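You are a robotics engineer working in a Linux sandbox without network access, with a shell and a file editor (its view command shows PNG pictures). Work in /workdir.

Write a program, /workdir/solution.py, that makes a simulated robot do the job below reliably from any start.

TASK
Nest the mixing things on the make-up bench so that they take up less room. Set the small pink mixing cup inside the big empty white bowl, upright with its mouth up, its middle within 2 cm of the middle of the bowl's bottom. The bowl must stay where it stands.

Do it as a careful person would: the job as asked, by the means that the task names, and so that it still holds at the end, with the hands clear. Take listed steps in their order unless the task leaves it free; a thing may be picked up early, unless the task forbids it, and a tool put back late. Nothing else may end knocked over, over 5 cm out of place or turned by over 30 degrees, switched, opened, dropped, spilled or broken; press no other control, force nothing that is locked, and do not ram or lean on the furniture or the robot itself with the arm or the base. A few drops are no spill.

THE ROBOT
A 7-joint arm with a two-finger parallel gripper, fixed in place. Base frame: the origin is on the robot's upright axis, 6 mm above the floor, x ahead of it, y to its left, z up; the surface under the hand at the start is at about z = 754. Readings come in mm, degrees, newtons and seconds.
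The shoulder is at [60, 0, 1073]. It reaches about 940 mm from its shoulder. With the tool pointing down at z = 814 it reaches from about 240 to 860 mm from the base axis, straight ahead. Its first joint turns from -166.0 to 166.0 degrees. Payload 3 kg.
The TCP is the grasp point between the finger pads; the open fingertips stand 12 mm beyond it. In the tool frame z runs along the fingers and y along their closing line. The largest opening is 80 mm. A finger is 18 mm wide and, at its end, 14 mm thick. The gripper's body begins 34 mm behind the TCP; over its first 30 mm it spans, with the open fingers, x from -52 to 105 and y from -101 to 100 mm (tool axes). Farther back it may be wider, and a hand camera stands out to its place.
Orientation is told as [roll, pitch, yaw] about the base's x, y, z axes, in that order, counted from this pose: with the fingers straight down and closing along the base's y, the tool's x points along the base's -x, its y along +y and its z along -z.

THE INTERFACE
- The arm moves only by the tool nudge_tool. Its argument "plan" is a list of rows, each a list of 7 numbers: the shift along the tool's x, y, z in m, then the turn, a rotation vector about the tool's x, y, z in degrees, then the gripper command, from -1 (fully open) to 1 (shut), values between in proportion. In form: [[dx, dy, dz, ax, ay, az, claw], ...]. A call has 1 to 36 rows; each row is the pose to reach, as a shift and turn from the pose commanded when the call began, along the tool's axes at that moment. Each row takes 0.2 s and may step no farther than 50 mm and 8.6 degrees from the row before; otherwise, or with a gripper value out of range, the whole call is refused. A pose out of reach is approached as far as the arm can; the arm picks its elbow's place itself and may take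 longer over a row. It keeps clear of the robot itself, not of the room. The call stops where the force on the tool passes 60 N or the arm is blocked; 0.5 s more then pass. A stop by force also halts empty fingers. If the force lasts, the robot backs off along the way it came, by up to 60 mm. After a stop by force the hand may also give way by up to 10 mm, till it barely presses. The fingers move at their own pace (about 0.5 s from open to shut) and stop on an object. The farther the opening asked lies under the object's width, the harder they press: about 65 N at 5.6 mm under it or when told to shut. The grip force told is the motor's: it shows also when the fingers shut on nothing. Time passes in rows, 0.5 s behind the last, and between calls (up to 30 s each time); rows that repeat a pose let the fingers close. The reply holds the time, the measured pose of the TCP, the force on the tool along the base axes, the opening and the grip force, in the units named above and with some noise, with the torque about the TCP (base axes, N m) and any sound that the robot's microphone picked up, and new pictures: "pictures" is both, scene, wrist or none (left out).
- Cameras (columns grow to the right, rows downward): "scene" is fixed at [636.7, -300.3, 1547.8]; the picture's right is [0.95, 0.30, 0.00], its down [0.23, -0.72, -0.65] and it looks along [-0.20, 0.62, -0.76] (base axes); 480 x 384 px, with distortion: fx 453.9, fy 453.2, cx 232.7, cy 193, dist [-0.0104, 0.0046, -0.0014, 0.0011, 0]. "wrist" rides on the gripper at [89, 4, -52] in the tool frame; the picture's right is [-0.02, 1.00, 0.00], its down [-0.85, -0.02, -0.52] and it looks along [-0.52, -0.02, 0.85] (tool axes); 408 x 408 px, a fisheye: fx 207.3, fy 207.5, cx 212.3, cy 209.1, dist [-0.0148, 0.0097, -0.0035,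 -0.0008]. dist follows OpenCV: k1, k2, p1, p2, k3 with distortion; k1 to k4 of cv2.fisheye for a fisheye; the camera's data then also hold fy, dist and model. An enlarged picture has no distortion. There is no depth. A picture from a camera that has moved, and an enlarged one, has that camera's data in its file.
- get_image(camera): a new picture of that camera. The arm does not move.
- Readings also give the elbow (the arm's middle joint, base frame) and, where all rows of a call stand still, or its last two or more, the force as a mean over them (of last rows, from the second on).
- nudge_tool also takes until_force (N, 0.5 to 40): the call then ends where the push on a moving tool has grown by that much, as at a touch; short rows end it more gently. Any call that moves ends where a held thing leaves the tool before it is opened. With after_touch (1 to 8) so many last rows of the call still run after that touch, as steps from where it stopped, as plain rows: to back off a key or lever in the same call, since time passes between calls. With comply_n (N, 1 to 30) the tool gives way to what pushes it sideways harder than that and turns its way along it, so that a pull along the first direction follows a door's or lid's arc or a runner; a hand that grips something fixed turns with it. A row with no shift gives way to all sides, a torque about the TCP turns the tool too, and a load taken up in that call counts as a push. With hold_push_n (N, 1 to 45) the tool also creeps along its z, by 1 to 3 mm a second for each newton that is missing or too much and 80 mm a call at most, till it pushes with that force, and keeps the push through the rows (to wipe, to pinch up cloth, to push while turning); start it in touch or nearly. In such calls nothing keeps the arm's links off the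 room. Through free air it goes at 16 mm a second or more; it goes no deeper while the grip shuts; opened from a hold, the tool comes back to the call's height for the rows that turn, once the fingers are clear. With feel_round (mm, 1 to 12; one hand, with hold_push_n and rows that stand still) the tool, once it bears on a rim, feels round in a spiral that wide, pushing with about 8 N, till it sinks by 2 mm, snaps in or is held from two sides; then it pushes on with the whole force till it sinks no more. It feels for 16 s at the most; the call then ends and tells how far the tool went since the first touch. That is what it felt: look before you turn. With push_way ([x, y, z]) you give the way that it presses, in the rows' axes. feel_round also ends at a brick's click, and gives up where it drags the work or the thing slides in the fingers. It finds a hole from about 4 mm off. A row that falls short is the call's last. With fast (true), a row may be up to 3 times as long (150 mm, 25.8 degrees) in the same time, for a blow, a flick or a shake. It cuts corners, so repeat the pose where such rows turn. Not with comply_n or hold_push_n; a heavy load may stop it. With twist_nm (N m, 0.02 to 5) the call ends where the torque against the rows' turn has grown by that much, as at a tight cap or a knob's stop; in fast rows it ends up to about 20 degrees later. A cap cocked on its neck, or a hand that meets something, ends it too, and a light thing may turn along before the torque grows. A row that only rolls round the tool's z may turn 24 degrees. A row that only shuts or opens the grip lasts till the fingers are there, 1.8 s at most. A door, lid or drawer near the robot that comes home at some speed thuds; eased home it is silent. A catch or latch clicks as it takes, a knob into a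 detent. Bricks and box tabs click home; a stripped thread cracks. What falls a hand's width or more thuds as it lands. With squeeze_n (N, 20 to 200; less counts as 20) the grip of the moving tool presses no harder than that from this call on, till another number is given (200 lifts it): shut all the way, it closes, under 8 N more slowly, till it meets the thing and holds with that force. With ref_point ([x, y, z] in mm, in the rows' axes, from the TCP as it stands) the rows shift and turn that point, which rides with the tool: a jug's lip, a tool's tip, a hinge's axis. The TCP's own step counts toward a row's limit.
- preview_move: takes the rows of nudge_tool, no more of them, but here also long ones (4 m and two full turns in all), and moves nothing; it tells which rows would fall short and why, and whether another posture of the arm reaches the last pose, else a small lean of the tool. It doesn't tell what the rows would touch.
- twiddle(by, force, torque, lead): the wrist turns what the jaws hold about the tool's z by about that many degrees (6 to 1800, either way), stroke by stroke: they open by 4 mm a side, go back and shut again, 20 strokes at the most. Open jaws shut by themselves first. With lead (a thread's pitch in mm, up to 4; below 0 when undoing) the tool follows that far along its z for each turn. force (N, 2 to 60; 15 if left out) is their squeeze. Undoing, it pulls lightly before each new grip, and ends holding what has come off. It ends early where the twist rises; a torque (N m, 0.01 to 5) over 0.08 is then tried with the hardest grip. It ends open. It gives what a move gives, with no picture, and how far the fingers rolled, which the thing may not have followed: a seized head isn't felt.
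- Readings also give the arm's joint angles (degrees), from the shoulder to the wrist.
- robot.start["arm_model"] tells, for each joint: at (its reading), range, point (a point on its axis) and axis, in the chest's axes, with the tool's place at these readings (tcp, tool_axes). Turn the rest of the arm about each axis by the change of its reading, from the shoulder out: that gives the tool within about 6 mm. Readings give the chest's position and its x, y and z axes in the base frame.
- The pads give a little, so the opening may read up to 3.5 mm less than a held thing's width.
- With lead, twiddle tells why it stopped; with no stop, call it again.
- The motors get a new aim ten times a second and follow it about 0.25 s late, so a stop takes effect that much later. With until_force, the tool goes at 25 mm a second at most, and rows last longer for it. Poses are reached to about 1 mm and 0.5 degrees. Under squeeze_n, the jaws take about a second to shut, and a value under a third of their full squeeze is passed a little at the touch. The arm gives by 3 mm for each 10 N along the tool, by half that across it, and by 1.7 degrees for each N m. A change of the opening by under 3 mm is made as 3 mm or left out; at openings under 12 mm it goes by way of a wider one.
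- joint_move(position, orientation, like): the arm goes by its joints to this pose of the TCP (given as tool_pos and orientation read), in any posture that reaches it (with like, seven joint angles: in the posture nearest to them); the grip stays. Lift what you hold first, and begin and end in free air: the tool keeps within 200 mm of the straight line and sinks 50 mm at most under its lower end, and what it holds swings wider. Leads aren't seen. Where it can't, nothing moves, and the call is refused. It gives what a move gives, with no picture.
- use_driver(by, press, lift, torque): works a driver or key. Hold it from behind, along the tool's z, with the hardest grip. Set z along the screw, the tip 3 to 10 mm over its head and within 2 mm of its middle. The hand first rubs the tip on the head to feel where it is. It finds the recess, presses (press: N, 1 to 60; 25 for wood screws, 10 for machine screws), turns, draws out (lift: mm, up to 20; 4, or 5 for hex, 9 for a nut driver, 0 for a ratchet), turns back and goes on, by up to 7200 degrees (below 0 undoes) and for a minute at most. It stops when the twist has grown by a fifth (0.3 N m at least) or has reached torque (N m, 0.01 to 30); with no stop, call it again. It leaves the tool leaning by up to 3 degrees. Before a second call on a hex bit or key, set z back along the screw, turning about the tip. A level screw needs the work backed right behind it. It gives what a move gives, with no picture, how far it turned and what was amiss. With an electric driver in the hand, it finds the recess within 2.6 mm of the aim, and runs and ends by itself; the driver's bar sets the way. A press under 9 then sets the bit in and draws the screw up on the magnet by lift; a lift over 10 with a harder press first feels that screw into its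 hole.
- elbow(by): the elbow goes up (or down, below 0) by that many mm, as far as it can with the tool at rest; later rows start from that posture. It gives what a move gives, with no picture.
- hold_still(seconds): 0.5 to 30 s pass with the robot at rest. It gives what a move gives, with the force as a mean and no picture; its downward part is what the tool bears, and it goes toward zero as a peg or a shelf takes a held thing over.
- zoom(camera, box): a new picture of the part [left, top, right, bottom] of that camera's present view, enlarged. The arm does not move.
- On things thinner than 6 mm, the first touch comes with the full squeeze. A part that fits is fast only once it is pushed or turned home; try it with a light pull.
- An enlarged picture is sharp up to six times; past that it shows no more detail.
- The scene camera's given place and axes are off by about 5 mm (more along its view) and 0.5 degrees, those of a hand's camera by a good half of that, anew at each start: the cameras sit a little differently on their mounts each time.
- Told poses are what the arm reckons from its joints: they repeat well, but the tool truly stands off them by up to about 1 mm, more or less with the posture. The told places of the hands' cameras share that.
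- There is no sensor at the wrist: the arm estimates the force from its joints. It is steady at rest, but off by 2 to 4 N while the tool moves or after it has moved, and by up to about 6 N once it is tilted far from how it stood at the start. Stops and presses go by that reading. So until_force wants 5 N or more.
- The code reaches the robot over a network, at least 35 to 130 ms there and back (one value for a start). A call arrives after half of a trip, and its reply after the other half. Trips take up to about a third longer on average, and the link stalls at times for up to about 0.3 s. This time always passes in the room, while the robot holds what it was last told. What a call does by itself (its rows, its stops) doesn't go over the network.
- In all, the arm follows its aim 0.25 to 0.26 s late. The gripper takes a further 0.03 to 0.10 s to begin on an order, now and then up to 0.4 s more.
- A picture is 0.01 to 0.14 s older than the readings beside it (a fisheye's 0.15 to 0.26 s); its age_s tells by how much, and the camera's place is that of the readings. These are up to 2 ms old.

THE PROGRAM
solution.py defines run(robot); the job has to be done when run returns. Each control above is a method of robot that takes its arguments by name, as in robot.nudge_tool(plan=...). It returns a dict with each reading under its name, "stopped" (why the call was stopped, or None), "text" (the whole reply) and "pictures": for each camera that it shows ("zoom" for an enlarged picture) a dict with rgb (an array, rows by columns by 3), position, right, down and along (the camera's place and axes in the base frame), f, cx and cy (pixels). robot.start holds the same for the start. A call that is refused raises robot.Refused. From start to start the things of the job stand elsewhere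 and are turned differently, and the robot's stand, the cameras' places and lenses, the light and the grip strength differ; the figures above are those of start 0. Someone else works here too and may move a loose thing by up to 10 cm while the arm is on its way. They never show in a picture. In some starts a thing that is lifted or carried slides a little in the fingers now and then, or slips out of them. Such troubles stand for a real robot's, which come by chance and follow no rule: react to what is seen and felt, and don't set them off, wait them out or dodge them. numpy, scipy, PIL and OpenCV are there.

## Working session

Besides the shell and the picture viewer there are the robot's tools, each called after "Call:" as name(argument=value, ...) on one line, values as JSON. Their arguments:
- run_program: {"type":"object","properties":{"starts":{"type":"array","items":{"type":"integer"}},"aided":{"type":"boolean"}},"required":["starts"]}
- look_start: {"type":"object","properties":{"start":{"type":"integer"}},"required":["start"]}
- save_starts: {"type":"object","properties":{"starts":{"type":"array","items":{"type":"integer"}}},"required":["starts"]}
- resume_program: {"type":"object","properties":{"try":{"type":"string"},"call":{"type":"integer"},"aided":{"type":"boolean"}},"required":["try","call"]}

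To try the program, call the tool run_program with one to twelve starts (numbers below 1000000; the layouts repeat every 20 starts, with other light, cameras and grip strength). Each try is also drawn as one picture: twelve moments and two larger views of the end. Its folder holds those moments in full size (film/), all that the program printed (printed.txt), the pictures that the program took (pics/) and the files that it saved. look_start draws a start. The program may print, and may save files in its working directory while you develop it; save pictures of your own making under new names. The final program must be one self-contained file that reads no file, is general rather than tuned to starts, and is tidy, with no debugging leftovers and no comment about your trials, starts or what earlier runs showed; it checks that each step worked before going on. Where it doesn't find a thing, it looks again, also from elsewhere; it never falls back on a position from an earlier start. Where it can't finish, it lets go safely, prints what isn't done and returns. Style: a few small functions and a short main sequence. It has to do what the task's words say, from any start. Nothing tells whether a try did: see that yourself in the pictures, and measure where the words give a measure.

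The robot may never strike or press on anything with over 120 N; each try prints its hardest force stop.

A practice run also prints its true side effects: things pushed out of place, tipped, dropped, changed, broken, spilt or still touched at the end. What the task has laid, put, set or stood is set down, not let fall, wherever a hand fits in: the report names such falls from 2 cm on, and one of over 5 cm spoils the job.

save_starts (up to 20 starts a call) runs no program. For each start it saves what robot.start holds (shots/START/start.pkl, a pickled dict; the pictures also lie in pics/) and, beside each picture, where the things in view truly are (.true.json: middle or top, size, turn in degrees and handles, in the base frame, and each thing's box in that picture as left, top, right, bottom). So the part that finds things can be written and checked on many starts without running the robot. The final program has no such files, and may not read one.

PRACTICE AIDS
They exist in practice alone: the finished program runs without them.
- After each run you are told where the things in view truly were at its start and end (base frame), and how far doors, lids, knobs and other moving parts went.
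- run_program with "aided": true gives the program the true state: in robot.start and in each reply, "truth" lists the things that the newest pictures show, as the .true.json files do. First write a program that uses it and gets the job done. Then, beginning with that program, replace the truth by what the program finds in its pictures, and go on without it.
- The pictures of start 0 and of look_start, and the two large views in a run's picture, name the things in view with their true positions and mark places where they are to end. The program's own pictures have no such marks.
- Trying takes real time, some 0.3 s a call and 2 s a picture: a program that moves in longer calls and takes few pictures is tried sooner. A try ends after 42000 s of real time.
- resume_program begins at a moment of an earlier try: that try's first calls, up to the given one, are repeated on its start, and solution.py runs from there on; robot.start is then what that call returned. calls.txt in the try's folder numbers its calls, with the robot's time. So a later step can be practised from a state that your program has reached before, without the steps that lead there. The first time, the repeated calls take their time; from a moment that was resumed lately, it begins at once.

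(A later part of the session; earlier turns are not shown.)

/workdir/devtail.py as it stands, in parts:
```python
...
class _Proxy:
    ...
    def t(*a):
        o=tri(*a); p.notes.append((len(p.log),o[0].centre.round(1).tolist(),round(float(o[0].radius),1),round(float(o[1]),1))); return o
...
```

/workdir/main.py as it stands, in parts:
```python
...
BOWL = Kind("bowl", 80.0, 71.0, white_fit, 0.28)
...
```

Call:
run_program(starts=[30,31,33,54,57,62], aided=true)

```text
start 30: the program ran to its end; ended at 102 s after 42 calls; force stops 0; side effects: none; picture: runs/018_start30/film.png
truly, at the start (base frame, mm): mask mixing cup middle [593.0, 434.0, 789.0], turned -69.0 degrees; rinse bowl top [187.0, 381.0, 766.0], turned -162.0 degrees; rinsing bowl middle [187.0, 381.0, 797.0], turned -162.0 degrees
truly, at the end (base frame, mm): mask mixing cup middle [185.0, 383.0, 794.0], turned 33.0 degrees; rinse bowl top [186.0, 384.0, 766.0], turned -162.0 degrees
truly, parts that move: middle bench drawer slides from 0 (shut) to 280 (open) mm: 54.5 at the start, 54.5 to 54.5 on the way, 54.5 at the end; face brush head turns from 0 (shut) to 360 (open) degrees: 0 at the start, 0 to 0 on the way, 0 at the end; face brush button slides from 0 (shut) to 2 (open) mm: -0 at the start, -0 to -0 on the way, -0 at the end; mask pump slides from 0 (shut) to 11 (open) mm: -0 at the start, -0 to -0 on the way, -0 at the end; jewellery bath button slides from 0 (shut) to 2 (open) mm: -0 at the start, -0 to -0 on the way, -0 at the end; soap pump slides from 0 (shut) to 11 (open) mm: -0 at the start, -0 to -0 on the way, -0 at the end; palette lid turns from 0 (shut) to 115 (open) degrees: -0 at the start, -0 to -0 on the way, -0 at the end; left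 bench drawer slides from 0 (shut) to 280 (open) mm: 0 at the start, 0 to 0 on the way, 0 at the end
Setback: tipped on purpose.
@16 fit 0.51 tilt 2 true 0 err [ 0 -2  0]
@19 fit 0.44 tilt 3 true 0 err [-1  2 -1]
Done: the cup stands in the bowl, 2 mm from its middle.

start 31: the program ran to its end; ended at 119 s after 52 calls; force stops 0; side effects: none; picture: runs/018_start31/film.png
truly, at the start (base frame, mm): mask mixing cup middle [607.0, 425.0, 796.0], turned 171.0 degrees; rinse bowl top [363.0, 356.0, 773.0], turned -147.0 degrees
truly, at the end (base frame, mm): mask mixing cup middle [362.0, 356.0, 801.0], turned 132.0 degrees; rinse bowl top [363.0, 356.0, 773.0], turned -147.0 degrees
truly, parts that move: palette lid turns from 0 (shut) to 115 (open) degrees: -0 at the start, -0 to -0 on the way, -0 at the end; face brush head turns from 0 (shut) to 360 (open) degrees: 0 at the start, 0 to 0 on the way, 0 at the end; jewellery bath button slides from 0 (shut) to 2 (open) mm: -0 at the start, -0 to -0 on the way, -0 at the end; jewellery bath lid turns from 0 (shut) to 100 (open) degrees: -0 at the start, -0 to -0 on the way, -0 at the end; mask pump slides from 0 (shut) to 11 (open) mm: -0 at the start, -0 to -0 on the way, -0 at the end; face brush button slides from 0 (shut) to 2 (open) mm: -0 at the start, -0 to -0 on the way, -0 at the end
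Setback: tipped on purpose.
@16 fit 0.38 tilt 79 true 81 err [ 2 -1 -1]
@19 fit 0.37 tilt 82 true 81 err [ 2 -1 -2]
The cup has tipped; standing it up.
Done: the cup stands in the bowl, 3 mm from its middle.

start 33: the program ran to its end; ended at 126 s after 52 calls; force stops 0; side effects: none; picture: runs/018_start33/film.png
truly, at the start (base frame, mm): mask mixing cup middle [636.0, 586.0, 793.0], turned -172.0 degrees; rinse bowl top [371.0, 461.0, 771.0], turned -139.0 degrees; rinsing bowl middle [371.0, 461.0, 801.0], turned -139.0 degrees
truly, at the end (base frame, mm): mask mixing cup middle [341.0, 443.0, 798.0], turned -9.0 degrees; rinse bowl top [340.0, 444.0, 771.0], turned -140.0 degrees
truly, parts that move: middle bench drawer slides from 0 (shut) to 280 (open) mm: 51.5 at the start, 51.5 to 51.5 on the way, 51.5 at the end; mask pump slides from 0 (shut) to 11 (open) mm: -0 at the start, -0 to -0 on the way, -0 at the end; face brush head turns from 0 (shut) to 360 (open) degrees: 0 at the start, 0 to 0 on the way, 0 at the end; face brush button slides from 0 (shut) to 2 (open) mm: -0 at the start, -0 to -0 on the way, -0 at the end; glass cleaner trigger turns from 0 (shut) to 22 (open) degrees: -0 at the start, -0 to -0 on the way, -0 at the end; jewellery bath button slides from 0 (shut) to 2 (open) mm: -0 at the start, -0 to -0 on the way, -0 at the end; soap pump slides from 0 (shut) to 11 (open) mm: -0 at the start, -0 to -0 on the way, -0 at the end; jewellery bath lid turns from 0 (shut) to 100 (open) degrees: -0 at the start, -0 to -0 on the way, -0 at the end
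Setback: tipped on purpose.
@16 fit 0.43 tilt 79 true 81 err [ 0  2 -8]
@19 fit 0.41 tilt 80 true 81 err [ 2  0 -5]
The cup has tipped; standing it up.
Done: the cup stands in the bowl, 2 mm from its middle.

start 54: the program ran to its end; ended at 107 s after 42 calls; force stops 0; side effects: none; picture: runs/018_start54/film.png
truly, at the start (base frame, mm): mask mixing cup middle [665.0, 425.0, 789.0], turned -136.0 degrees; rinse bowl top [344.0, 388.0, 767.0], turned -180.0 degrees
truly, at the end (base frame, mm): mask mixing cup middle [347.0, 388.0, 794.0], turned 61.0 degrees; rinse bowl top [346.0, 387.0, 767.0], turned 180.0 degrees
truly, parts that move: palette lid turns from 0 (shut) to 115 (open) degrees: -0 at the start, -0 to -0 on the way, -0 at the end; face brush head turns from 0 (shut) to 360 (open) degrees: 0 at the start, 0 to 0 on the way, 0 at the end; face brush button slides from 0 (shut) to 2 (open) mm: -0 at the start, -0 to -0 on the way, -0 at the end; jewellery bath button slides from 0 (shut) to 2 (open) mm: -0 at the start, -0 to -0 on the way, -0 at the end; jewellery bath lid turns from 0 (shut) to 100 (open) degrees: -0 at the start, -0 to -0 on the way, -0 at the end; soap pump slides from 0 (shut) to 11 (open) mm: -0 at the start, -0 to -0 on the way, -0 at the end; middle bench drawer slides from 0 (shut) to 280 (open) mm: 0 at the start, 0 to 0 on the way, 0 at the end; left bench drawer slides from 0 (shut) to 280 (open) mm: 0 at the start, 0 to 0 on the way, 0 at the end
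Setback: tipped on purpose.
@16 fit 0.53 tilt 6 true 0 err [2 0 4]
@19 fit 0.49 tilt 3 true 0 err [ 0 -2  3]
Done: the cup stands in the bowl, 1 mm from its middle.

start 57: the program ran to its end; ended at 103 s after 42 calls; force stops 0; side effects: none; picture: runs/018_start57/film.png
truly, at the start (base frame, mm): mask mixing cup middle [569.0, 568.0, 791.0], turned 85.0 degrees; rinse bowl top [227.0, 484.0, 768.0], turned 133.0 degrees; rinsing bowl middle [227.0, 484.0, 798.0], turned 133.0 degrees; middle bench drawer middle [347.0, 530.0, 656.0], slid to 30.1 (shut 0.0, open 280.0); palette lid middle [187.0, 652.0, 776.0], turned to -0.0 degrees (shut 0.0, open 115.0); eyeshadow palette middle [187.0, 652.0, 767.0], turned -33.0 degrees; silver ring middle [356.0, 744.0, 770.0], turned -84.0 degrees; face cloth middle [496.0, 727.0, 764.0], its own corners [[425.0, 646.0, 764.0], [572.0, 657.0, 764.0], [565.0, 804.0, 764.0], [418.0, 793.0, 765.0]], 100% lying open; ring dish middle [355.0, 760.0, 771.0], turned -84.0 degrees; gold ring middle [353.0, 776.0, 770.0], turned -84.0 degrees; mask spatula middle [662.0, 643.0, 766.0], turned -28.0 degrees; kabuki brush middle [251.0, 781.0, 802.0], turned -72.0 degrees
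truly, at the end (base frame, mm): mask mixing cup middle [232.0, 485.0, 796.0], turned 27.0 degrees; rinse bowl top [231.0, 486.0, 768.0], turned 130.0 degrees
truly, parts that move: middle bench drawer slides from 0 (shut) to 280 (open) mm: 30.1 at the start, 30.1 to 30.1 on the way, 30.1 at the end; palette lid turns from 0 (shut) to 115 (open) degrees: -0 at the start, -0 to -0 on the way, -0 at the end; face brush head turns from 0 (shut) to 360 (open) degrees: 0 at the start, 0 to 0 on the way, 0 at the end; face brush button slides from 0 (shut) to 2 (open) mm: -0 at the start, -0 to -0 on the way, -0 at the end; jewellery bath button slides from 0 (shut) to 2 (open) mm: -0 at the start, -0 to -0 on the way, -0 at the end; jewellery bath lid turns from 0 (shut) to 100 (open) degrees: -0 at the start, -0 to -0 on the way, -0 at the end; mask pump slides from 0 (shut) to 11 (open) mm: -0 at the start, -0 to -0 on the way, -0 at the end; left bench drawer slides from 0 (shut) to 280 (open) mm: 0 at the start, 0 to 0 on the way, 0 at the end
Setback: tipped on purpose.
@16 fit 0.57 tilt 17 true 0 err [ 0 13 -5]
@19 fit 0.50 tilt 3 true 0 err [ 2 -2  5]
Done: the cup stands in the bowl, 2 mm from its middle.

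start 62: the program ran to its end; ended at 120 s after 52 calls; force stops 0; side effects: none; picture: runs/018_start62/film.png
truly, at the start (base frame, mm): mask mixing cup middle [597.0, 358.0, 780.0], turned 91.0 degrees; rinse bowl top [329.0, 322.0, 757.0], turned -22.0 degrees; rinsing bowl middle [329.0, 322.0, 787.0], turned -22.0 degrees; kabuki brush middle [299.0, 561.0, 792.0], turned -41.0 degrees; face cloth middle [529.0, 551.0, 753.0], its own corners [[445.0, 484.0, 753.0], [591.0, 468.0, 753.0], [611.0, 614.0, 753.0], [464.0, 630.0, 754.0]], 100% lying open; silver ring middle [367.0, 630.0, 760.0], turned -129.0 degrees; palette lid middle [174.0, 505.0, 765.0], turned to -0.0 degrees (shut 0.0, open 115.0); ring dish middle [377.0, 643.0, 760.0], turned -129.0 degrees; eyeshadow palette middle [173.0, 505.0, 757.0], turned 62.0 degrees; gold ring middle [387.0, 655.0, 760.0], turned -129.0 degrees; face brush head middle [666.0, 612.0, 866.0], turned to 0.0 degrees (shut 0.0, open 360.0); middle bench drawer middle [347.0, 385.0, 645.0], slid to 29.8 (shut 0.0, open 280.0); jewellery bath button middle [489.0, 692.0, 790.0], slid to -0.0 (shut 0.0, open 2.0); electric face brush middle [655.0, 630.0, 819.0], turned 30.0 degrees; jewellery bath lid middle [499.0, 764.0, 842.0], turned to -0.0 degrees (shut 0.0, open 100.0); tool pot middle [46.0, 522.0, 802.0], turned 2.0 degrees
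truly, at the end (base frame, mm): mask mixing cup middle [330.0, 321.0, 785.0], turned 46.0 degrees
truly, parts that move: palette lid turns from 0 (shut) to 115 (open) degrees: -0 at the start, -0 to -0 on the way, -0 at the end; face brush head turns from 0 (shut) to 360 (open) degrees: 0 at the start, 0 to 0 on the way, 0 at the end; middle bench drawer slides from 0 (shut) to 280 (open) mm: 29.8 at the start, 29.8 to 29.8 on the way, 29.8 at the end; jewellery bath button slides from 0 (shut) to 2 (open) mm: -0 at the start, -0 to -0 on the way, -0 at the end; jewellery bath lid turns from 0 (shut) to 100 (open) degrees: -0 at the start, -0 to -0 on the way, -0 at the end; right bench drawer slides from 0 (shut) to 280 (open) mm: 31.5 at the start, 31.5 to 31.5 on the way, 31.5 at the end; mask pump slides from 0 (shut) to 11 (open) mm: -0 at the start, -0 to -0 on the way, -0 at the end; face brush button slides from 0 (shut) to 2 (open) mm: -0 at the start, -0 to -0 on the way, -0 at the end
Setback: tipped on purpose.
@16 fit 0.50 tilt 80 true 81 err [-1 -2  2]
@19 fit 0.56 tilt 80 true 81 err [ 0 -1  0]
The cup has tipped; standing it up.
Done: the cup stands in the bowl, 2 mm from its middle.
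```

```bash
cd /workdir && cat > hist.py <<'E'
import pickle,sys,glob,numpy as np
for f in sorted(sum((glob.glob(f'runs/{a}*/log2.pkl') for a in sys.argv[1:]),[])):
    L,N=pickle.load(open(f,'rb')); b0=None; pb=None; pc=None; out=[]
    for i,(n,k,r) in enumerate(L):
        T={t['name']:t for t in r.get('truth') or []} if r.get('pictures') else {}
        if 'rinsing bowl' in T:
            b=np.array(T['rinsing bowl']['centre'])
            if pb is not None and np.linalg.norm(b-pb)>1.5: out.append(f"@{i} BOWL+{np.linalg.norm(b-pb):.0f}")
            pb=b
        if 'mask mixing cup' in T and pb is not None:
            c=T['mask mixing cup']; cur=(round(np.linalg.norm((c['centre']-pb)[:2])),c['tilt'])
            if pc is None or abs(cur[0]-pc[0])>2 or abs(cur[1]-pc[1])>2: out.append(f"@{i} d{cur[0]} t{cur[1]} w{r['width']:.0f} F{np.linalg.norm(r['force']):.0f}")
            pc=cur
    print(f[5:-9],' | '.join(out))
E
python3 hist.py 018 016 013_start31 013_start54; python3 hist.py 009 010 | grep BOWL
```

```text
013_start31 @1 d254 t0 w80 F1 | @14 d21 t0 w80 F2 | @35 d1 t1 w5 F2
013_start54 @1 d323 t0 w80 F3 | @14 d226 t0 w80 F3 | @35 d1 t1 w4 F2
016_start56 @0 d173 t81 w80 F3 | @11 d183 t81 w22 F2 | @12 d187 t76 w14 F5 | @13 d166 t26 w5 F2 | @18 d175 t0 w80 F2 | @40 d2 t2 w4 F1 | @45 BOWL+3
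018_start30 @0 d409 t0 w80 F0 | @2 d487 t0 w38 F2 | @14 BOWL+3 | @14 d21 t0 w80 F1 | @35 d1 t0 w3 F1
018_start31 @1 d254 t0 w80 F1 | @14 d179 t81 w80 F1 | @23 d178 t74 w24 F2 | @24 d180 t51 w15 F1 | @25 d180 t30 w4 F2 | @31 d175 t0 w80 F1 | @45 d1 t0 w4 F1
018_start33 @0 d293 t0 w80 F0 | @14 BOWL+25 | @14 d183 t81 w80 F2 | @22 BOWL+11 | @22 d192 t81 w33 F5 | @23 d184 t74 w24 F3 | @24 d188 t54 w13 F2 | @25 d196 t28 w5 F5 | @31 d202 t0 w80 F2 | @45 d1 t0 w4 F2
018_start54 @1 d323 t0 w80 F3 | @14 BOWL+2 | @14 d20 t0 w80 F2 | @35 d1 t2 w4 F2
018_start57 @0 d352 t0 w80 F0 | @2 d302 t0 w38 F1 | @14 BOWL+4 | @14 d20 t0 w80 F2 | @35 d1 t0 w4 F1
018_start62 @0 d270 t0 w80 F0 | @14 d198 t81 w80 F2 | @23 d204 t63 w22 F1 | @24 d198 t47 w14 F2 | @25 d198 t24 w5 F7 | @31 d192 t0 w80 F3 | @45 d2 t0 w4 F2
009_start37 @0 d352 t0 w80 F0 | @14 d4 t0 w4 F1 | @19 BOWL+2 | @19 d1 t0 w28 F3
010_start58 @0 d462 t0 w80 F0 | @14 d2 t0 w5 F2 | @19 BOWL+4
```

```bash
cd /workdir && cat main.py
```

```text
"""Set the pink mixing cup upright in the middle of the white bowl.

Both are found by their round rims. The cup is pinched by its wall and set down by touch.
Lengths are in mm and angles in degrees, in the base frame unless said otherwise.
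"""
from collections import namedtuple

import cv2
import numpy as np
from scipy.spatial.transform import Rotation

UP = np.array([0.0, 0.0, 1.0])
TOOL_DOWN = np.diag([-1.0, 1.0, -1.0])
SHOULDER = np.array([60.0, 0.0, 1073.0])
WRIST_REACH = (250, 708)    # comfortable distances of the wrist from the shoulder
ROUGH_BENCH_Z = 757         # only seeds the search; heights are measured

WALL_SLOPE = 10             # the cup's wall against the vertical
CUP_FOOT_RADIUS = 26
PINCH_DEPTH = 8             # TCP below the cup's rim
PINCH_OPENING = 38
RIGHTING_LEAN = 20          # of the fingers, towards a tipped cup's mouth
SQUEEZE_N = 60
GOAL_TOLERANCE = 10

Kind = namedtuple("Kind", "name radius height colour_fit least_score")
Rim = namedtuple("Rim", "centre radius")


class Setback(Exception):
    """A step did not work out; the job goes on from a fresh look."""


# ---------------------------------------------------------------- seeing

def ramp(value, zero, one):
    return np.clip((value - zero) / (one - zero), 0, 1)


def unit(vectors):
    return vectors / (np.linalg.norm(vectors, axis=-1, keepdims=True) + 1e-9)


def pink_hue(tones):
    red, _, blue = np.moveaxis(tones - tones[..., 1:2], -1, 0)
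    return ramp(red, 0.04, 0.1) * ramp(blue, -0.08, -0.01)


def pink_fit(tones):
    red, _, blue = np.median(tones - tones[:, 1:2], axis=0)
    return ramp(red, 0.05, 0.12) * ramp(red + blue, 0.08, 0.2) * ramp(np.median(tones), 0.5, -0.4)


def white_fit(tones):
    red, _, blue = np.median(tones - tones[:, 1:2], axis=0)
    return ramp(red, 0.12, 0.06) * ramp(max(-red, abs(blue)), 0.22, 0.11) * ramp(np.median(tones), -1.3, -0.8)


CUP = Kind("cup", 34.0, 55.0, pink_fit, 0.34)
BOWL = Kind("bowl", 80.0, 71.0, white_fit, 0.28)


class View:
    """A picture, as log colours relative to its own white, with its camera model."""

    def __init__(self, picture):
        self.eye = np.array(picture["position"], float)
        self.axes = np.array([picture[key] for key in ("right", "down", "along")], float)
        self.focal = np.array([picture["f"], picture.get("fy", picture["f"])])
        self.middle = np.array([picture["cx"], picture["cy"]])
        self.dist = np.array(picture.get("dist", np.zeros(5)), float)
        self.fisheye = picture.get("model") == "fisheye"
        tone = np.log(cv2.GaussianBlur(np.asarray(picture["rgb"], np.float32), (0, 0), 0.7) + 10)
        light = tone.mean(axis=2)
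        self.tone = tone - np.median(tone[light >= np.percentile(light, 75)], axis=0)
        self.edges = edge_tensor(self.tone)

    def pixels(self, points):
        x, y, z = np.moveaxis((points - self.eye) @ self.axes.T, -1, 0)
        if self.fisheye:
            off_axis = np.hypot(x, y) + 1e-9
            angle = np.minimum(np.arctan2(off_axis, z), 1.5)
            scale = angle * np.polyval([*self.dist[3::-1], 1], angle ** 2) / off_axis
            u, v = x * scale, y * scale
        else:
            k1, k2, p1, p2, k3 = self.dist
            x, y = np.clip([x, y] / np.maximum(z, 1.0), -1, 1)
            square = x * x + y * y
            scale = np.polyval([k3, k2, k1, 1], square)
            u = x * scale + 2 * p1 * x * y + p2 * (square + 2 * x * x)
            v = y * scale + 2 * p2 * x * y + p1 * (square + 2 * y * y)
        return np.stack([u, v], axis=-1) * self.focal + self.middle

    def tones(self, points):
        """The colours seen at a two-dimensional array of points."""
        return sample(self.tone, self.pixels(points))


def sample(image, pixels):
    return cv2.remap(image, pixels.astype(np.float32), None, cv2.INTER_LINEAR, borderMode=cv2.BORDER_REPLICATE)


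def vivid(tones):
    """Tones in which a change of hue counts for more than a change of shade."""
    return tones + 3 * (tones - tones.mean(axis=2, keepdims=True))


def spokes(count):
    angles = np.arange(count) * 2 * np.pi / count
    return np.stack([np.cos(angles), np.sin(angles), 0 * angles], axis=1)


def level_grid(centre, ticks):
    return np.stack(np.meshgrid(ticks, ticks, [0.0]), axis=-1)[:, :, 0] + centre


def edge_tensor(tones):
    """The smoothed products xx, yy and xy of the colour gradients at each pixel."""
    image = cv2.GaussianBlur(vivid(tones), (0, 0), 0.6)
    gx, gy = (cv2.Scharr(image, cv2.CV_32F, *order) / 32 for order in ((1, 0), (0, 1)))
    return cv2.GaussianBlur(np.mean(np.stack([gx * gx, gy * gy, gx * gy], axis=2), axis=3), (0, 0), 0.8)


def edge_clarity(tensor, normal):
    """How clearly (0 to 1) the tensor shows an edge with this normal."""
    (xx, yy, xy), (c, s) = np.moveaxis(tensor, -1, 0), np.moveaxis(normal.astype(np.float32), -1, 0)
    power = xx + yy + 1e-12
    return np.sqrt(power / (power + 0.03 ** 2)) * ((xx * c * c + yy * s * s + 2 * xy * c * s) / power) ** 16


def level_circles(view, guess, span, size_doubt):
    """Yield (rim, support) for the clearest level circles within span of the guess, at its height."""
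    cell = 1.3 + guess.radius / 65
    sizes = np.linspace(-1, 1, 9)
    radii = guess.radius * (1 + size_doubt * sizes)
    pad, half = int(radii[-1] / cell) + 1, int(span / cell)
    grid = level_grid(guess.centre, np.arange(-half - pad, half + pad) * cell)
    ways, tensor = spokes(48)[:, :2], edge_tensor(view.tones(grid))
    edges = [edge_clarity(tensor, way) for way in ways[:24]] * 2
    votes = np.zeros((len(radii), 2 * half, 2 * half), np.float32)
    for layer, radius, size in zip(votes, radii, sizes):
        for edge, (col, row) in zip(edges, pad + np.rint(ways * radius / cell).astype(int)):
            layer += edge[row:row + 2 * half, col:col + 2 * half]
        layer *= (1 - 0.3 * size ** 2) / len(ways)
    best = votes.max(axis=0)
    peaks = np.argwhere((best >= cv2.dilate(best, np.ones((7, 7)))) & (best > 0.2))
    for row, col in sorted(peaks, key=lambda peak: -best[tuple(peak)])[:25]:
        yield Rim(grid[row + pad, col + pad], radii[votes[:, row, col].argmax()]), best[row, col]


def snap_to_edges(view, rim):
    ways, offsets = spokes(90), np.linspace(-4, 4, 33)
    for slack in (3.0, 2.0, 1.5):
        strip = view.tones(rim.centre + ways[:, None] * (rim.radius + offsets)[:, None])
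        strip = cv2.GaussianBlur(vivid(strip), (0, 0), sigmaX=2, sigmaY=0.6)
        slope = np.linalg.norm(np.gradient(strip, axis=1), axis=2) * np.exp(-(offsets / (2 * slack)) ** 2)
        found, clarity = offsets[slope.argmax(axis=1)], slope.max(axis=1) + 1e-9
        weight = np.sqrt(np.minimum(clarity / np.median(clarity), 1) / (1 + (found / slack) ** 2))
        dx, dy, grown = np.linalg.lstsq((ways + UP) * weight[:, None], found * weight, rcond=None)[0]
        rim = Rim(rim.centre + [dx, dy, 0], rim.radius + grown)
    return rim


def rims_in(view, kind, guess, span, size_doubt=0.12):
    """The rims near the guess that have this kind's shape and colour, best first."""
    scored = []
    for rim, support in level_circles(view, guess, span, size_doubt):
        mouth = rim.centre + spokes(32)[:, None] * (rim.radius * np.linspace(0.45, 0.9, 8))[:, None]
        scored.append((support * kind.colour_fit(view.tones(mouth).reshape(-1, 3)), rim))
    scored.sort(key=lambda pair: -pair[0])
    return [snap_to_edges(view, rim) for score, rim in scored[:3] if score > kind.least_score]


def sight(view, kind, guess, span=140, size_doubt=0.12):
    rims = rims_in(view, kind, guess, span, size_doubt)
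    if not rims:
        raise Setback(f"the {kind.name} is not seen where it should be")
    return rims[0]


def triangulate(kind, sightings):
    """The rim that fits several (view, rim) sightings of the hand camera, and the worst misfit.

    The unknowns are the rim's x, y, z and radius and the camera's level offset on its mount;
    the last three are drawn weakly towards their usual values.
    """
    terms = np.diag([0, 0, 0, 15 / kind.radius, 0.2, 0.2])[3:].tolist()
    values = [15, 0, 0]
    for view, ((x, y, z), radius) in sightings:
        sx, sy, sr = np.array([x - view.eye[0], y - view.eye[1], radius]) / (z - view.eye[2])
        c, s, _ = view.axes[0]
        terms += [[1, 0, -sx, 0, c, -s], [0, 1, -sy, 0, s, c], [0, 0, -sr, 1, 0, 0]]
        values += [x - sx * z, y - sy * z, radius - sr * z]
    fit = np.linalg.lstsq(terms, values, rcond=None)[0]
    return Rim(fit[:3], fit[3]), np.abs(terms @ fit - values).max()


def cup_outlines(view, centres, axes):
    """For each pose, a line round the cup's rim, down one flank, round the foot and up the other flank."""
    gaze = centres - view.eye
    side = unit(np.cross(axes, gaze))
    bulge = np.cross(axes, side) * np.sign(np.sum(axes * gaze, axis=1, keepdims=True))
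    knots, steps = [0, 16, 22, 29, 35], np.arange(36)
    along = np.interp(steps, knots, [1, 1, -1, -1, 1]) * CUP.height / 2
    around = np.interp(steps, knots, [2, 0, 0, -1, -1]) * np.pi
    radius = np.interp(along, [-CUP.height / 2, CUP.height / 2], [CUP_FOOT_RADIUS, CUP.radius])
    return np.stack([along, radius * np.cos(around), radius * np.sin(around)], 1) @ np.stack([axes, side, bulge], 1)


def outline_fit(view, centres, axes):
    """How well (0 to 1) a cup with each of these middles and axes fits the view's edges and colours."""
    outlines = cup_outlines(view, centres, axes)
    line = view.pixels(centres[:, None] + outlines)
    normals = np.diff(line, axis=1)[:, :, ::-1] * [1, -1]
    clarity = edge_clarity(sample(view.edges, (line[:, 1:] + line[:, :-1]) / 2), unit(normals))
    weights = np.linalg.norm(normals, axis=2) + 1e-6
    weights[:, :8] *= ramp(np.sum(axes * unit(view.eye - centres), axis=1, keepdims=True), 0.1, 0.3)
    pinkness = pink_hue(view.tones(centres[:, None] + 0.7 * outlines[:, ::2]).mean(axis=1))
    return np.average(clarity, axis=1, weights=weights) * pinkness


def cup_pose(views, guess, span):
    """The middle and axis of the standing, leaning or lying cup that fits the views best, and how well."""
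    def best(centres, axes, count):
        fits = np.mean([outline_fit(view, centres, axes) for view in views], axis=0)
        order = np.argsort(-fits * (abs(centres[:, 2] - guess[2]) < 20))[:count]
        return centres[order], axes[order], fits[order]

    grid = level_grid(guess, np.arange(-span, span, 4.0))
    places = np.vstack([guess, grid[np.median([pink_hue(view.tones(grid)) for view in views], axis=0) > 0.2]])
    ways = [UP, *unit(spokes(14) + 0.8 * UP), *unit(spokes(20) + 0.2 * UP)]
    centres, axes, fits = map(np.concatenate, zip(*(best(places, 0 * places + way, 3) for way in ways)))
    chance = np.random.default_rng(0)
    for spread in np.geomspace(4, 0.7, 10):
        shifts, turns = chance.normal(0, spread, (2, 40 * len(centres), 3))
        centres, axes, fits = best(centres.repeat(40, 0) + shifts, unit(axes.repeat(40, 0) + turns / 40), 40)
    return centres[0], axes[0], fits[0]


def apart(one, other):
    return np.linalg.norm((one.centre - other.centre)[:2])


# ---------------------------------------------------------------- moving

class Arm:
    """Straight moves to base-frame poses; keeps the latest readings."""

    def __init__(self, robot):
        self.robot, self.reply, self.opening = robot, robot.start, 80
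        self.last_shut_at = None

    @property
    def place(self):
        return np.array(self.reply["tool_pos"], float)

    @property
    def axes(self):
        return Rotation.from_euler("xyz", self.reply["orientation"], degrees=True).as_matrix() @ TOOL_DOWN

    @property
    def holding(self):
        return self.opening == 0 and self.reply["width"] > 1.5

    def go(self, place=None, axes=None, opening=None, step=40, rest=0, **options):
        """Move by at most step a row, then rest for some rows. True if nothing stopped the move."""
        self.opening = self.opening if opening is None else opening
        shift = np.zeros(3) if place is None else self.axes.T @ (place - self.place)
        turn = np.zeros(3) if axes is None else Rotation.from_matrix(self.axes.T @ axes).as_rotvec(degrees=True)
        count = int(np.clip(np.ceil(max(np.linalg.norm(shift) / step, np.linalg.norm(turn) / 7)), 1, 36 - rest))
        parts = np.minimum(np.arange(1, count + rest + 1) / count, 1)
        plan = [[*(shift * part / 1000).tolist(), *(turn * part).tolist(), 1 - self.opening / 40] for part in parts]
        self.reply = self.robot.nudge_tool(plan=plan, **options)
        if self.opening == 0:
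            self.last_shut_at = self.place
        return not self.reply["stopped"]

    def reach(self, place, axes=None, **options):
        if not self.go(place, axes, **options) or np.linalg.norm(self.place - place) > 15:
            raise Setback(f"a move did not get there ({self.reply['stopped'] or 'out of reach'})")

    def look_from(self, place, axes=None, **options):
        self.reach(place, axes, rest=2, pictures="wrist", **options)
        return View(self.reply["pictures"]["wrist"])


def turned(axis, angle):
    return Rotation.from_rotvec(np.multiply(axis, angle), degrees=True).as_matrix()


def bearing(place):
    return np.degrees(np.arctan2(place[1] - SHOULDER[1], place[0] - SHOULDER[0]))


def heading(angle):
    return turned(UP, angle)[:, 0]


def within_reach(place, axes):
    """These tool axes, leaned in the arm's plane by as little as it takes to reach the place."""
    across = heading(bearing(place) - 90)
    for lean in sorted(range(-30, 41), key=abs):
        leaned = turned(across, lean) @ axes
        wrist = place - 207 * leaned[:, 2] - 88 * unit(np.cross(across, leaned[:, 2]))
        if WRIST_REACH[0] <= np.linalg.norm(wrist - SHOULDER) <= WRIST_REACH[1] + 0.25 * lean:
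            return leaned
    return None


def pinch_axes(direction):
    """Tool axes along the wall of an upright cup whose middle lies in this direction from the TCP."""
    return turned(UP, direction + 90) @ turned([1, 0, 0], -WALL_SLOPE) @ TOOL_DOWN


def pinch_place(cup, direction):
    return cup.centre - (cup.radius - 2) * heading(direction) - PINCH_DEPTH * UP


def room_from_bowl(place, axes, bowl):
    """The least gap between the bowl's rim and the gripper's body or open fingers."""
    x, y, z = ((bowl.centre + bowl.radius * spokes(120) - place) @ axes).T
    body = np.max([abs(x) - 45, abs(y) - 106, z + 34], axis=0)
    fingers = np.max([abs(x) - 12, abs(y) - PINCH_OPENING / 2 - 22, z - 12], axis=0)
    return min(body.min(), fingers.min())


def plan_pinch(cup, bowl, favoured):
    """The pinch pose that leans least, clears the bowl and is turned about as favoured."""
    options = []
    for turn in range(-150, 91, 15):
        direction = bearing(cup.centre) + turn
        place, upright = pinch_place(cup, direction), pinch_axes(direction)
        axes = within_reach(place, upright)
        if axes is not None:
            lean = np.degrees(Rotation.from_matrix(axes @ upright.T).magnitude())
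            squeeze = max(0, 5 - room_from_bowl(place, axes, bowl))
            options.append((abs(turn - favoured) / 4 + lean + 6 * squeeze, place, axes))
    if not options:
        raise Setback("the cup is out of reach")
    return min(options, key=lambda option: option[0])[1:]


# ---------------------------------------------------------------- the job

def rise(arm, height):
    """Go straight up to this height, if the hand is lower."""
    if arm.place[2] < height - 10:
        arm.reach(arm.place + (height - arm.place[2]) * UP, step=30)


def look_out(arm, direction):
    """The hand camera's view from high up and close to the robot, where nothing is in the way."""
    rise(arm, ROUGH_BENCH_Z + 220)
    direction = np.clip(direction, -20, 110)
    return arm.look_from(SHOULDER + 480 * heading(direction) - 30 * UP, turned(UP, direction) @ TOOL_DOWN, opening=80)


def pointing_down(place, spin):
    axes = within_reach(place, turned(UP, bearing(place) + spin) @ TOOL_DOWN)
    if axes is None:
        raise Setback("a thing is out of reach")
    return axes


def look_down_on(arm, point, spin, height):
    place = point - 65 * heading(bearing(point)) + height * UP
    return arm.look_from(place, pointing_down(place, spin), opening=80, step=30)


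def survey(arm, kind, rim):
    """Measure a rim from three poses above it; start over if it is moved meanwhile."""
    for _ in range(3):
        rise(arm, rim.centre[2] + 170)
        sightings = []
        for spin, height in ((0, 170), (90, 170), (90, 20 + kind.radius)):
            view = look_down_on(arm, rim.centre, spin, height)
            rims = rims_in(view, kind, Rim(rim.centre, kind.radius), span=140)
            if not rims:
                break
            rim = rims[0]
            sightings.append((view, rim))
        if not sightings:
            break
        fitted, misfit = triangulate(kind, sightings)
        if (len(sightings) == 3 and misfit < 3 and abs(fitted.radius / kind.radius - 1) < 0.15
                and abs(fitted.centre[2] - kind.height - ROUGH_BENCH_Z) < 30):
            return fitted
    raise Setback(f"the {kind.name} could not be measured")


def overviews(arm, first):
    """Yield the given view, then new ones of both cameras from lookouts along the bench."""
    yield first
    for direction in (bearing(arm.place), 20, 55, 90):
        yield look_out(arm, direction)
        yield View(arm.robot.get_image(camera="scene")["pictures"]["scene"])


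def find(arm, kind, first_view):
    """Spot the thing in an overview, make sure of it from a lookout, and measure it from close by."""
    anywhere = Rim(np.array([350.0, 300.0, ROUGH_BENCH_Z + kind.height]), kind.radius)
    for view in overviews(arm, first_view):
        for centre, _ in rims_in(view, kind, anywhere, span=750):
            try:
                return survey(arm, kind, sight(look_out(arm, bearing(centre)), kind, Rim(centre, kind.radius)))
            except Setback as trouble:
                print(f"Looking further: {trouble}.")
    raise Setback(f"no upright {kind.name} was found")


def pick_up(arm, cup, bowl, favoured):
    """Pinch the cup's wall, looking once more just before the fingers go down, and lift it."""
    for _ in range(4):
        place, axes = plan_pinch(cup, bowl, favoured)
        view = arm.look_from(place - 50 * axes[:, 2], axes, opening=PINCH_OPENING, step=20)
        seen = sight(view, CUP, cup)
        if apart(seen, cup) < 13:
            break
        cup = Rim(seen.centre, cup.radius)
    else:
        raise Setback("the cup does not stay in one place")
    arm.reach(place, axes, step=5, until_force=8)
    arm.go(opening=0, rest=4, squeeze_n=SQUEEZE_N)
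    if not 1.5 < arm.reply["width"] < 9:
        raise Setback("the fingers did not get the cup's wall")
    arm.reach(np.array([*place[:2], bowl.centre[2] + CUP.height + 12]), step=15)
    if not arm.holding:
        raise Setback("the cup slipped out as it was lifted")


def set_in_bowl(arm, cup, bowl):
    """Carry the cup over the bowl and lower it till it touches. Gives the bowl as last seen."""
    for _ in range(4):
        direction = bearing(bowl.centre)
        place = pinch_place(Rim(bowl.centre + (CUP.height + 20) * UP, cup.radius), direction)
        seen = sight(arm.look_from(place, pinch_axes(direction), step=30), BOWL, bowl, size_doubt=0.07)
        if not arm.holding:
            raise Setback("the cup slipped out on the way")
        if apart(seen, bowl) < 15:
            break
        bowl = Rim(seen.centre, bowl.radius)
    else:
        raise Setback("the bowl does not stay in one place")
    seated = place - (20 + BOWL.height - 5) * UP
    arm.reach(seated + 25 * UP, pinch_axes(direction), step=15)
    arm.go(seated - 12 * UP, pinch_axes(direction), step=2.5, until_force=6)
    if arm.place[2] > seated[2] + 20:
        raise Setback("the cup did not get down to the bowl's bottom")
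    return bowl


def let_go(arm):
    """Open a little and draw the fingers off the cup's wall."""
    arm.go(opening=max(arm.opening, 28), rest=2)
    arm.go(arm.place - 40 * arm.axes[:, 2], step=15)


def offset_in_bowl(arm, cup, bowl):
    """How far the upright cup's middle is from the bowl's, both taken from one picture."""
    view = arm.look_from(np.array([*arm.place[:2], bowl.centre[2] + 110]))
    nested = Rim(bowl.centre - (BOWL.height - 5 - CUP.height) * UP, cup.radius)
    return apart(sight(view, CUP, nested, span=60), sight(view, BOWL, bowl, span=60, size_doubt=0.07))


def nest_cup(arm, view, favoured):
    bowl = find(arm, BOWL, view)
    cup = find(arm, CUP, view)
    pick_up(arm, cup, bowl, favoured)
    bowl = set_in_bowl(arm, cup, bowl)
    let_go(arm)
    offset = offset_in_bowl(arm, cup, bowl)
    if offset > GOAL_TOLERANCE:
        raise Setback(f"the cup stands {offset:.0f} mm off the bowl's middle")
    print(f"Done: the cup stands in the bowl, {offset:.0f} mm from its middle.")


# ---------------------------------------------------------------- after a setback

def free_hand(arm):
    """Put down what is held and get the fingers clear."""
    if arm.holding:
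        arm.go(np.array([*arm.place[:2], ROUGH_BENCH_Z + 25]), step=4, until_force=6)
    if arm.place[2] < ROUGH_BENCH_Z + 200:
        let_go(arm)


def swing_upright(arm, centre, axis):
    """Close the fingers in steps on a tipped cup's upper wall, so that it swings up about its middle."""
    hinge, tilt = unit(np.cross(axis, UP)), np.degrees(np.arccos(axis[2]))
    lip = CUP.height / 2 * axis + CUP.radius * np.cross(hinge, axis)
    spin = (np.degrees(np.arctan2(hinge[1], hinge[0])) - bearing(centre) + 45) % 180 - 45
    axes = turned(hinge, -RIGHTING_LEAN) @ turned(UP, bearing(centre) + spin) @ TOOL_DOWN

    def place(swing, opening):
        beyond_lip = 12 * axes[:, 2] - 0.4 * opening * np.cross(hinge, axes[:, 2])
        return centre + turned(hinge, swing) @ lip + beyond_lip + 0.2 * swing * UP

    arm.reach(place(0, 48) - 35 * axes[:, 2], axes, opening=48, step=20)
    arm.reach(place(0, 48), axes, step=5, until_force=8)
    for opening in (32, 23, 14, 0):
        skew = np.degrees(np.arctan(opening / 32))
        swing = max(0, tilt - WALL_SLOPE - RIGHTING_LEAN - skew)
        arm.go(place(swing, opening), axes, opening=opening, step=5, rest=2, squeeze_n=20)
    if arm.holding:
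        arm.reach(place(tilt, 0), turned(hinge, RIGHTING_LEAN + WALL_SLOPE) @ axes)
    free_hand(arm)


def stand_cup_up(arm):
    """Look at the cup from three sides, around where the fingers left it, and right it if it has tipped."""
    rise(arm, ROUGH_BENCH_Z + 220)
    centre = arm.last_shut_at
    for height, span in ((200, 250), (140, 50)):
        guess = np.array([*centre[:2], ROUGH_BENCH_Z + 38])
        centre, axis, fit = cup_pose([look_down_on(arm, guess, spin, height) for spin in (-60, 20, 100)], guess, span)
        if fit < 0.22:
            return
    if axis[2] < 0.9:
        print("The cup has tipped; standing it up.")
        swing_upright(arm, centre, axis)


def run(robot):
    arm = Arm(robot)
    for attempt, favoured in enumerate((0, 0, -45, 45, 0, -90)):
        try:
            if arm.last_shut_at is not None:
                stand_cup_up(arm)
            view = look_out(arm, bearing(arm.place)) if attempt else View(robot.start["pictures"]["scene"])
            nest_cup(arm, view, favoured)
            return
        except (Setback, robot.Refused) as trouble:
            print(f"Setback: {trouble}.")
            free_hand(arm)
    print("Not done: the cup does not stand in the middle of the bowl.")
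```

```bash
cd /workdir && ls && cat devtail.py hist.py && ls runs 2>/dev/null | tail -30
```

```text
aided0.py
devtail.py
droptail.py
exptail.py
hist.py
inhand.py
m.png
m1.png
main.py
main_v1.py
main_v2.py
mont.py
pics
rep.py
restail.py
runs
shots
show2.py
showdrop.py
showlog.py
solution.py
start0
t1.py
t2.py
t3.py
t4.py
t5.py
t6.py
t7.py
tiptail.py
tr.py
vis.py


# ---- development logger
import pickle as _pk
_run=run
class _Proxy:
    def __init__(s,robot): s._r=robot; s.log=[('start',{},robot.start)]; s.notes=[]
    def __getattr__(s,n):
        f=getattr(s._r,n)
        if n in('start','Refused'): return f
        def g(**k):
            if k.get('squeeze_n')==20: k['pictures']='wrist'
            r=f(**k); s.log.append((n,k,r)); return r
        return g
def run(robot):
    p=_Proxy(robot); G=globals(); tri=G['triangulate']; cp=G['cup_pose']
    def t(*a):
        o=tri(*a); p.notes.append((len(p.log),o[0].centre.round(1).tolist(),round(float(o[0].radius),1),round(float(o[1]),1))); return o
    def c(*a):
        o=cp(*a); tr=[x for x in p.log[-1][2].get('truth') or [] if x['name']=='mask mixing cup']
        print(f"@{len(p.log)-1} fit {o[2]:.2f} tilt {np.degrees(np.arccos(o[1][2])):.0f}",*[f"true {x['tilt']} err {np.round(o[0]-x['centre']).astype(int)}" for x in tr]); return o
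    G['triangulate']=t; G['cup_pose']=c
    try: _run(p)
    finally:
        _pk.dump((p.log,p.notes),open('log2.pkl','wb'))
        try:
            a=Arm(robot); a.reply=[r for _,_,r in p.log if 'tool_pos' in r][-1]
            rise(a,1050); a.go(np.array([420.,-150,1080]),turned(UP,-20)@TOOL_DOWN)
        except Exception as e: print('park',e)
import pickle,sys,glob,numpy as np
for f in sorted(sum((glob.glob(f'runs/{a}*/log2.pkl') for a in sys.argv[1:]),[])):
    L,N=pickle.load(open(f,'rb')); b0=None; pb=None; pc=None; out=[]
    for i,(n,k,r) in enumerate(L):
        T={t['name']:t for t in r.get('truth') or []} if r.get('pictures') else {}
        if 'rinsing bowl' in T:
            b=np.array(T['rinsing bowl']['centre'])
            if pb is not None and np.linalg.norm(b-pb)>1.5: out.append(f"@{i} BOWL+{np.linalg.norm(b-pb):.0f}")
            pb=b
        if 'mask mixing cup' in T and pb is not None:
            c=T['mask mixing cup']; cur=(round(np.linalg.norm((c['centre']-pb)[:2])),c['tilt'])
            if pc is None or abs(cur[0]-pc[0])>2 or abs(cur[1]-pc[1])>2: out.append(f"@{i} d{cur[0]} t{cur[1]} w{r['width']:.0f} F{np.linalg.norm(r['force']):.0f}")
            pc=cur
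    print(f[5:-9],' | '.join(out))
011_start35
011_start38
011_start54
011_start56
012_start0
012_start1
012_start2
012_start3
012_start4
012_start5
012_start55
012_start56
012_start6
012_start7
012_start8
012_start9
013_start30
013_start31
013_start54
013_start56
014_start56
015_start33
016_start56
017_start33
018_start30
018_start31
018_start33
018_start54
018_start57
018_start62
```

```bash
cd /workdir && cat > b1.py <<'E'
import pickle,sys,numpy as np
np.set_printoptions(suppress=True,linewidth=200)
L,N=pickle.load(open(f'runs/{sys.argv[1]}/log2.pkl','rb'))
a,b=int(sys.argv[2]),int(sys.argv[3])
for i,(n,k,r) in list(enumerate(L))[a:b]:
    T={t['name']:t for t in r.get('truth') or []} if r.get('pictures') else {}
    s=f"{i} {n[:5]} t{r.get('time')} p{r.get('tool_pos')} o{r.get('orientation')} F{r.get('force')} w{r.get('width')} {r.get('stopped')}"
    for nm in('rinsing bowl','mask mixing cup'):
        if nm in T: s+=f"\n      {nm[-4:]} {T[nm]['centre']} t{T[nm]['tilt']}"
    print(s)
print(N)
E
python b1.py 009_start37 10 40; python b1.py 010_start58 10 40
```

```text
10 nudge t25.8 p[541.3, 537.6, 851.3] o[-9.9, 0.0, 138.0] F[-1.2, -0.3, 1.3] w37.6 None
11 nudge t28.6 p[547.0, 544.3, 800.8] o[-9.9, -0.1, 138.0] F[-1.1, -1.3, 1.7] w37.6 None
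12 nudge t30.4 p[547.0, 544.0, 802.2] o[-10.0, 0.0, 138.0] F[-0.2, -1.3, 3.1] w3.6 None
13 nudge t32.2 p[546.9, 543.9, 891.5] o[-9.8, 0.0, 138.1] F[-0.5, -1.1, 0.9] w3.6 None
14 nudge t35.6 p[216.1, 450.9, 890.7] o[-10.4, 0.2, 160.8] F[0.0, 0.6, 0.1] w3.6 None
      bowl [227.0, 484.0, 798.0] t0
       cup [227.0, 480.0, 879.0] t0
15 nudge t37.0 p[215.7, 451.5, 831.5] o[-10.1, -0.1, 161.2] F[-1.0, -1.2, 0.6] w3.6 None
16 nudge t40.0 p[216.2, 452.4, 807.1] o[-10.0, 0.0, 161.2] F[-1.4, -0.5, 1.8] w3.6 stopped in row 12: the force on the tool changed by as much as was asked; the commanded pose now lies on the row's line, as far along as the tool got
17 nudge t41.4 p[216.2, 452.4, 807.1] o[-10.0, 0.0, 161.2] F[-1.2, -0.5, 1.0] w27.7 None
18 nudge t42.7 p[213.9, 444.9, 846.5] o[-10.0, 0.0, 161.2] F[-1.6, -2.8, 1.6] w27.7 None
19 nudge t44.3 p[214.0, 445.3, 935.1] o[-10.0, 0.0, 161.2] F[-1.3, -1.8, 1.2] w27.7 None
      bowl [227.0, 482.0, 798.0] t0
       cup [226.0, 481.0, 796.0] t0
[(5, [226.3, 481.7, 825.1], 80.5, 0.5), (10, [568.2, 567.8, 809.5], 33.8, 1.0)]
10 nudge t26.4 p[660.7, 450.4, 846.9] o[-9.8, 0.0, 126.6] F[-0.7, 0.5, 0.1] w38.1 None
       cup [693.0, 474.0, 782.0] t0
11 nudge t29.2 p[668.0, 455.5, 797.5] o[-10.4, -0.2, 127.1] F[0.9, 1.1, 1.8] w38.1 None
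12 nudge t31.0 p[667.9, 455.5, 797.4] o[-10.4, -0.2, 127.1] F[0.9, 0.9, 1.7] w4.7 None
13 nudge t33.0 p[667.3, 456.2, 888.9] o[-10.3, -0.2, 127.1] F[1.1, 0.4, -1.5] w4.7 None
14 nudge t36.9 p[220.1, 405.2, 889.9] o[-9.8, -0.1, 158.4] F[1.4, 0.8, -1.2] w4.7 None
      bowl [233.0, 436.0, 789.0] t0
       cup [232.0, 434.0, 874.0] t0
15 nudge t38.5 p[220.9, 404.7, 827.8] o[-10.0, 0.2, 158.3] F[1.1, 1.2, 0.6] w4.7 None
16 nudge t41.8 p[221.1, 405.4, 802.4] o[-10.6, -0.2, 158.3] F[0.6, 1.4, 0.2] w4.7 stopped in row 13: the force on the tool changed by as much as was asked; the commanded pose now lies on the row's line, as far along as the tool got
17 nudge t43.1 p[221.0, 405.4, 802.4] o[-10.2, 0.0, 158.3] F[-0.1, 1.0, 0.0] w27.6 None
18 nudge t44.3 p[218.1, 398.3, 841.4] o[-10.2, 0.1, 158.3] F[0.6, 2.4, -0.9] w27.6 None
19 nudge t45.9 p[218.5, 398.3, 932.3] o[-10.2, 0.1, 158.3] F[0.7, 0.8, 0.9] w27.6 None
      bowl [232.0, 432.0, 789.0] t0
       cup [232.0, 431.0, 787.0] t0
[(5, [232.2, 434.4, 822.0], 80.9, 0.5), (10, [693.2, 474.9, 805.5], 33.9, 0.5)]
```

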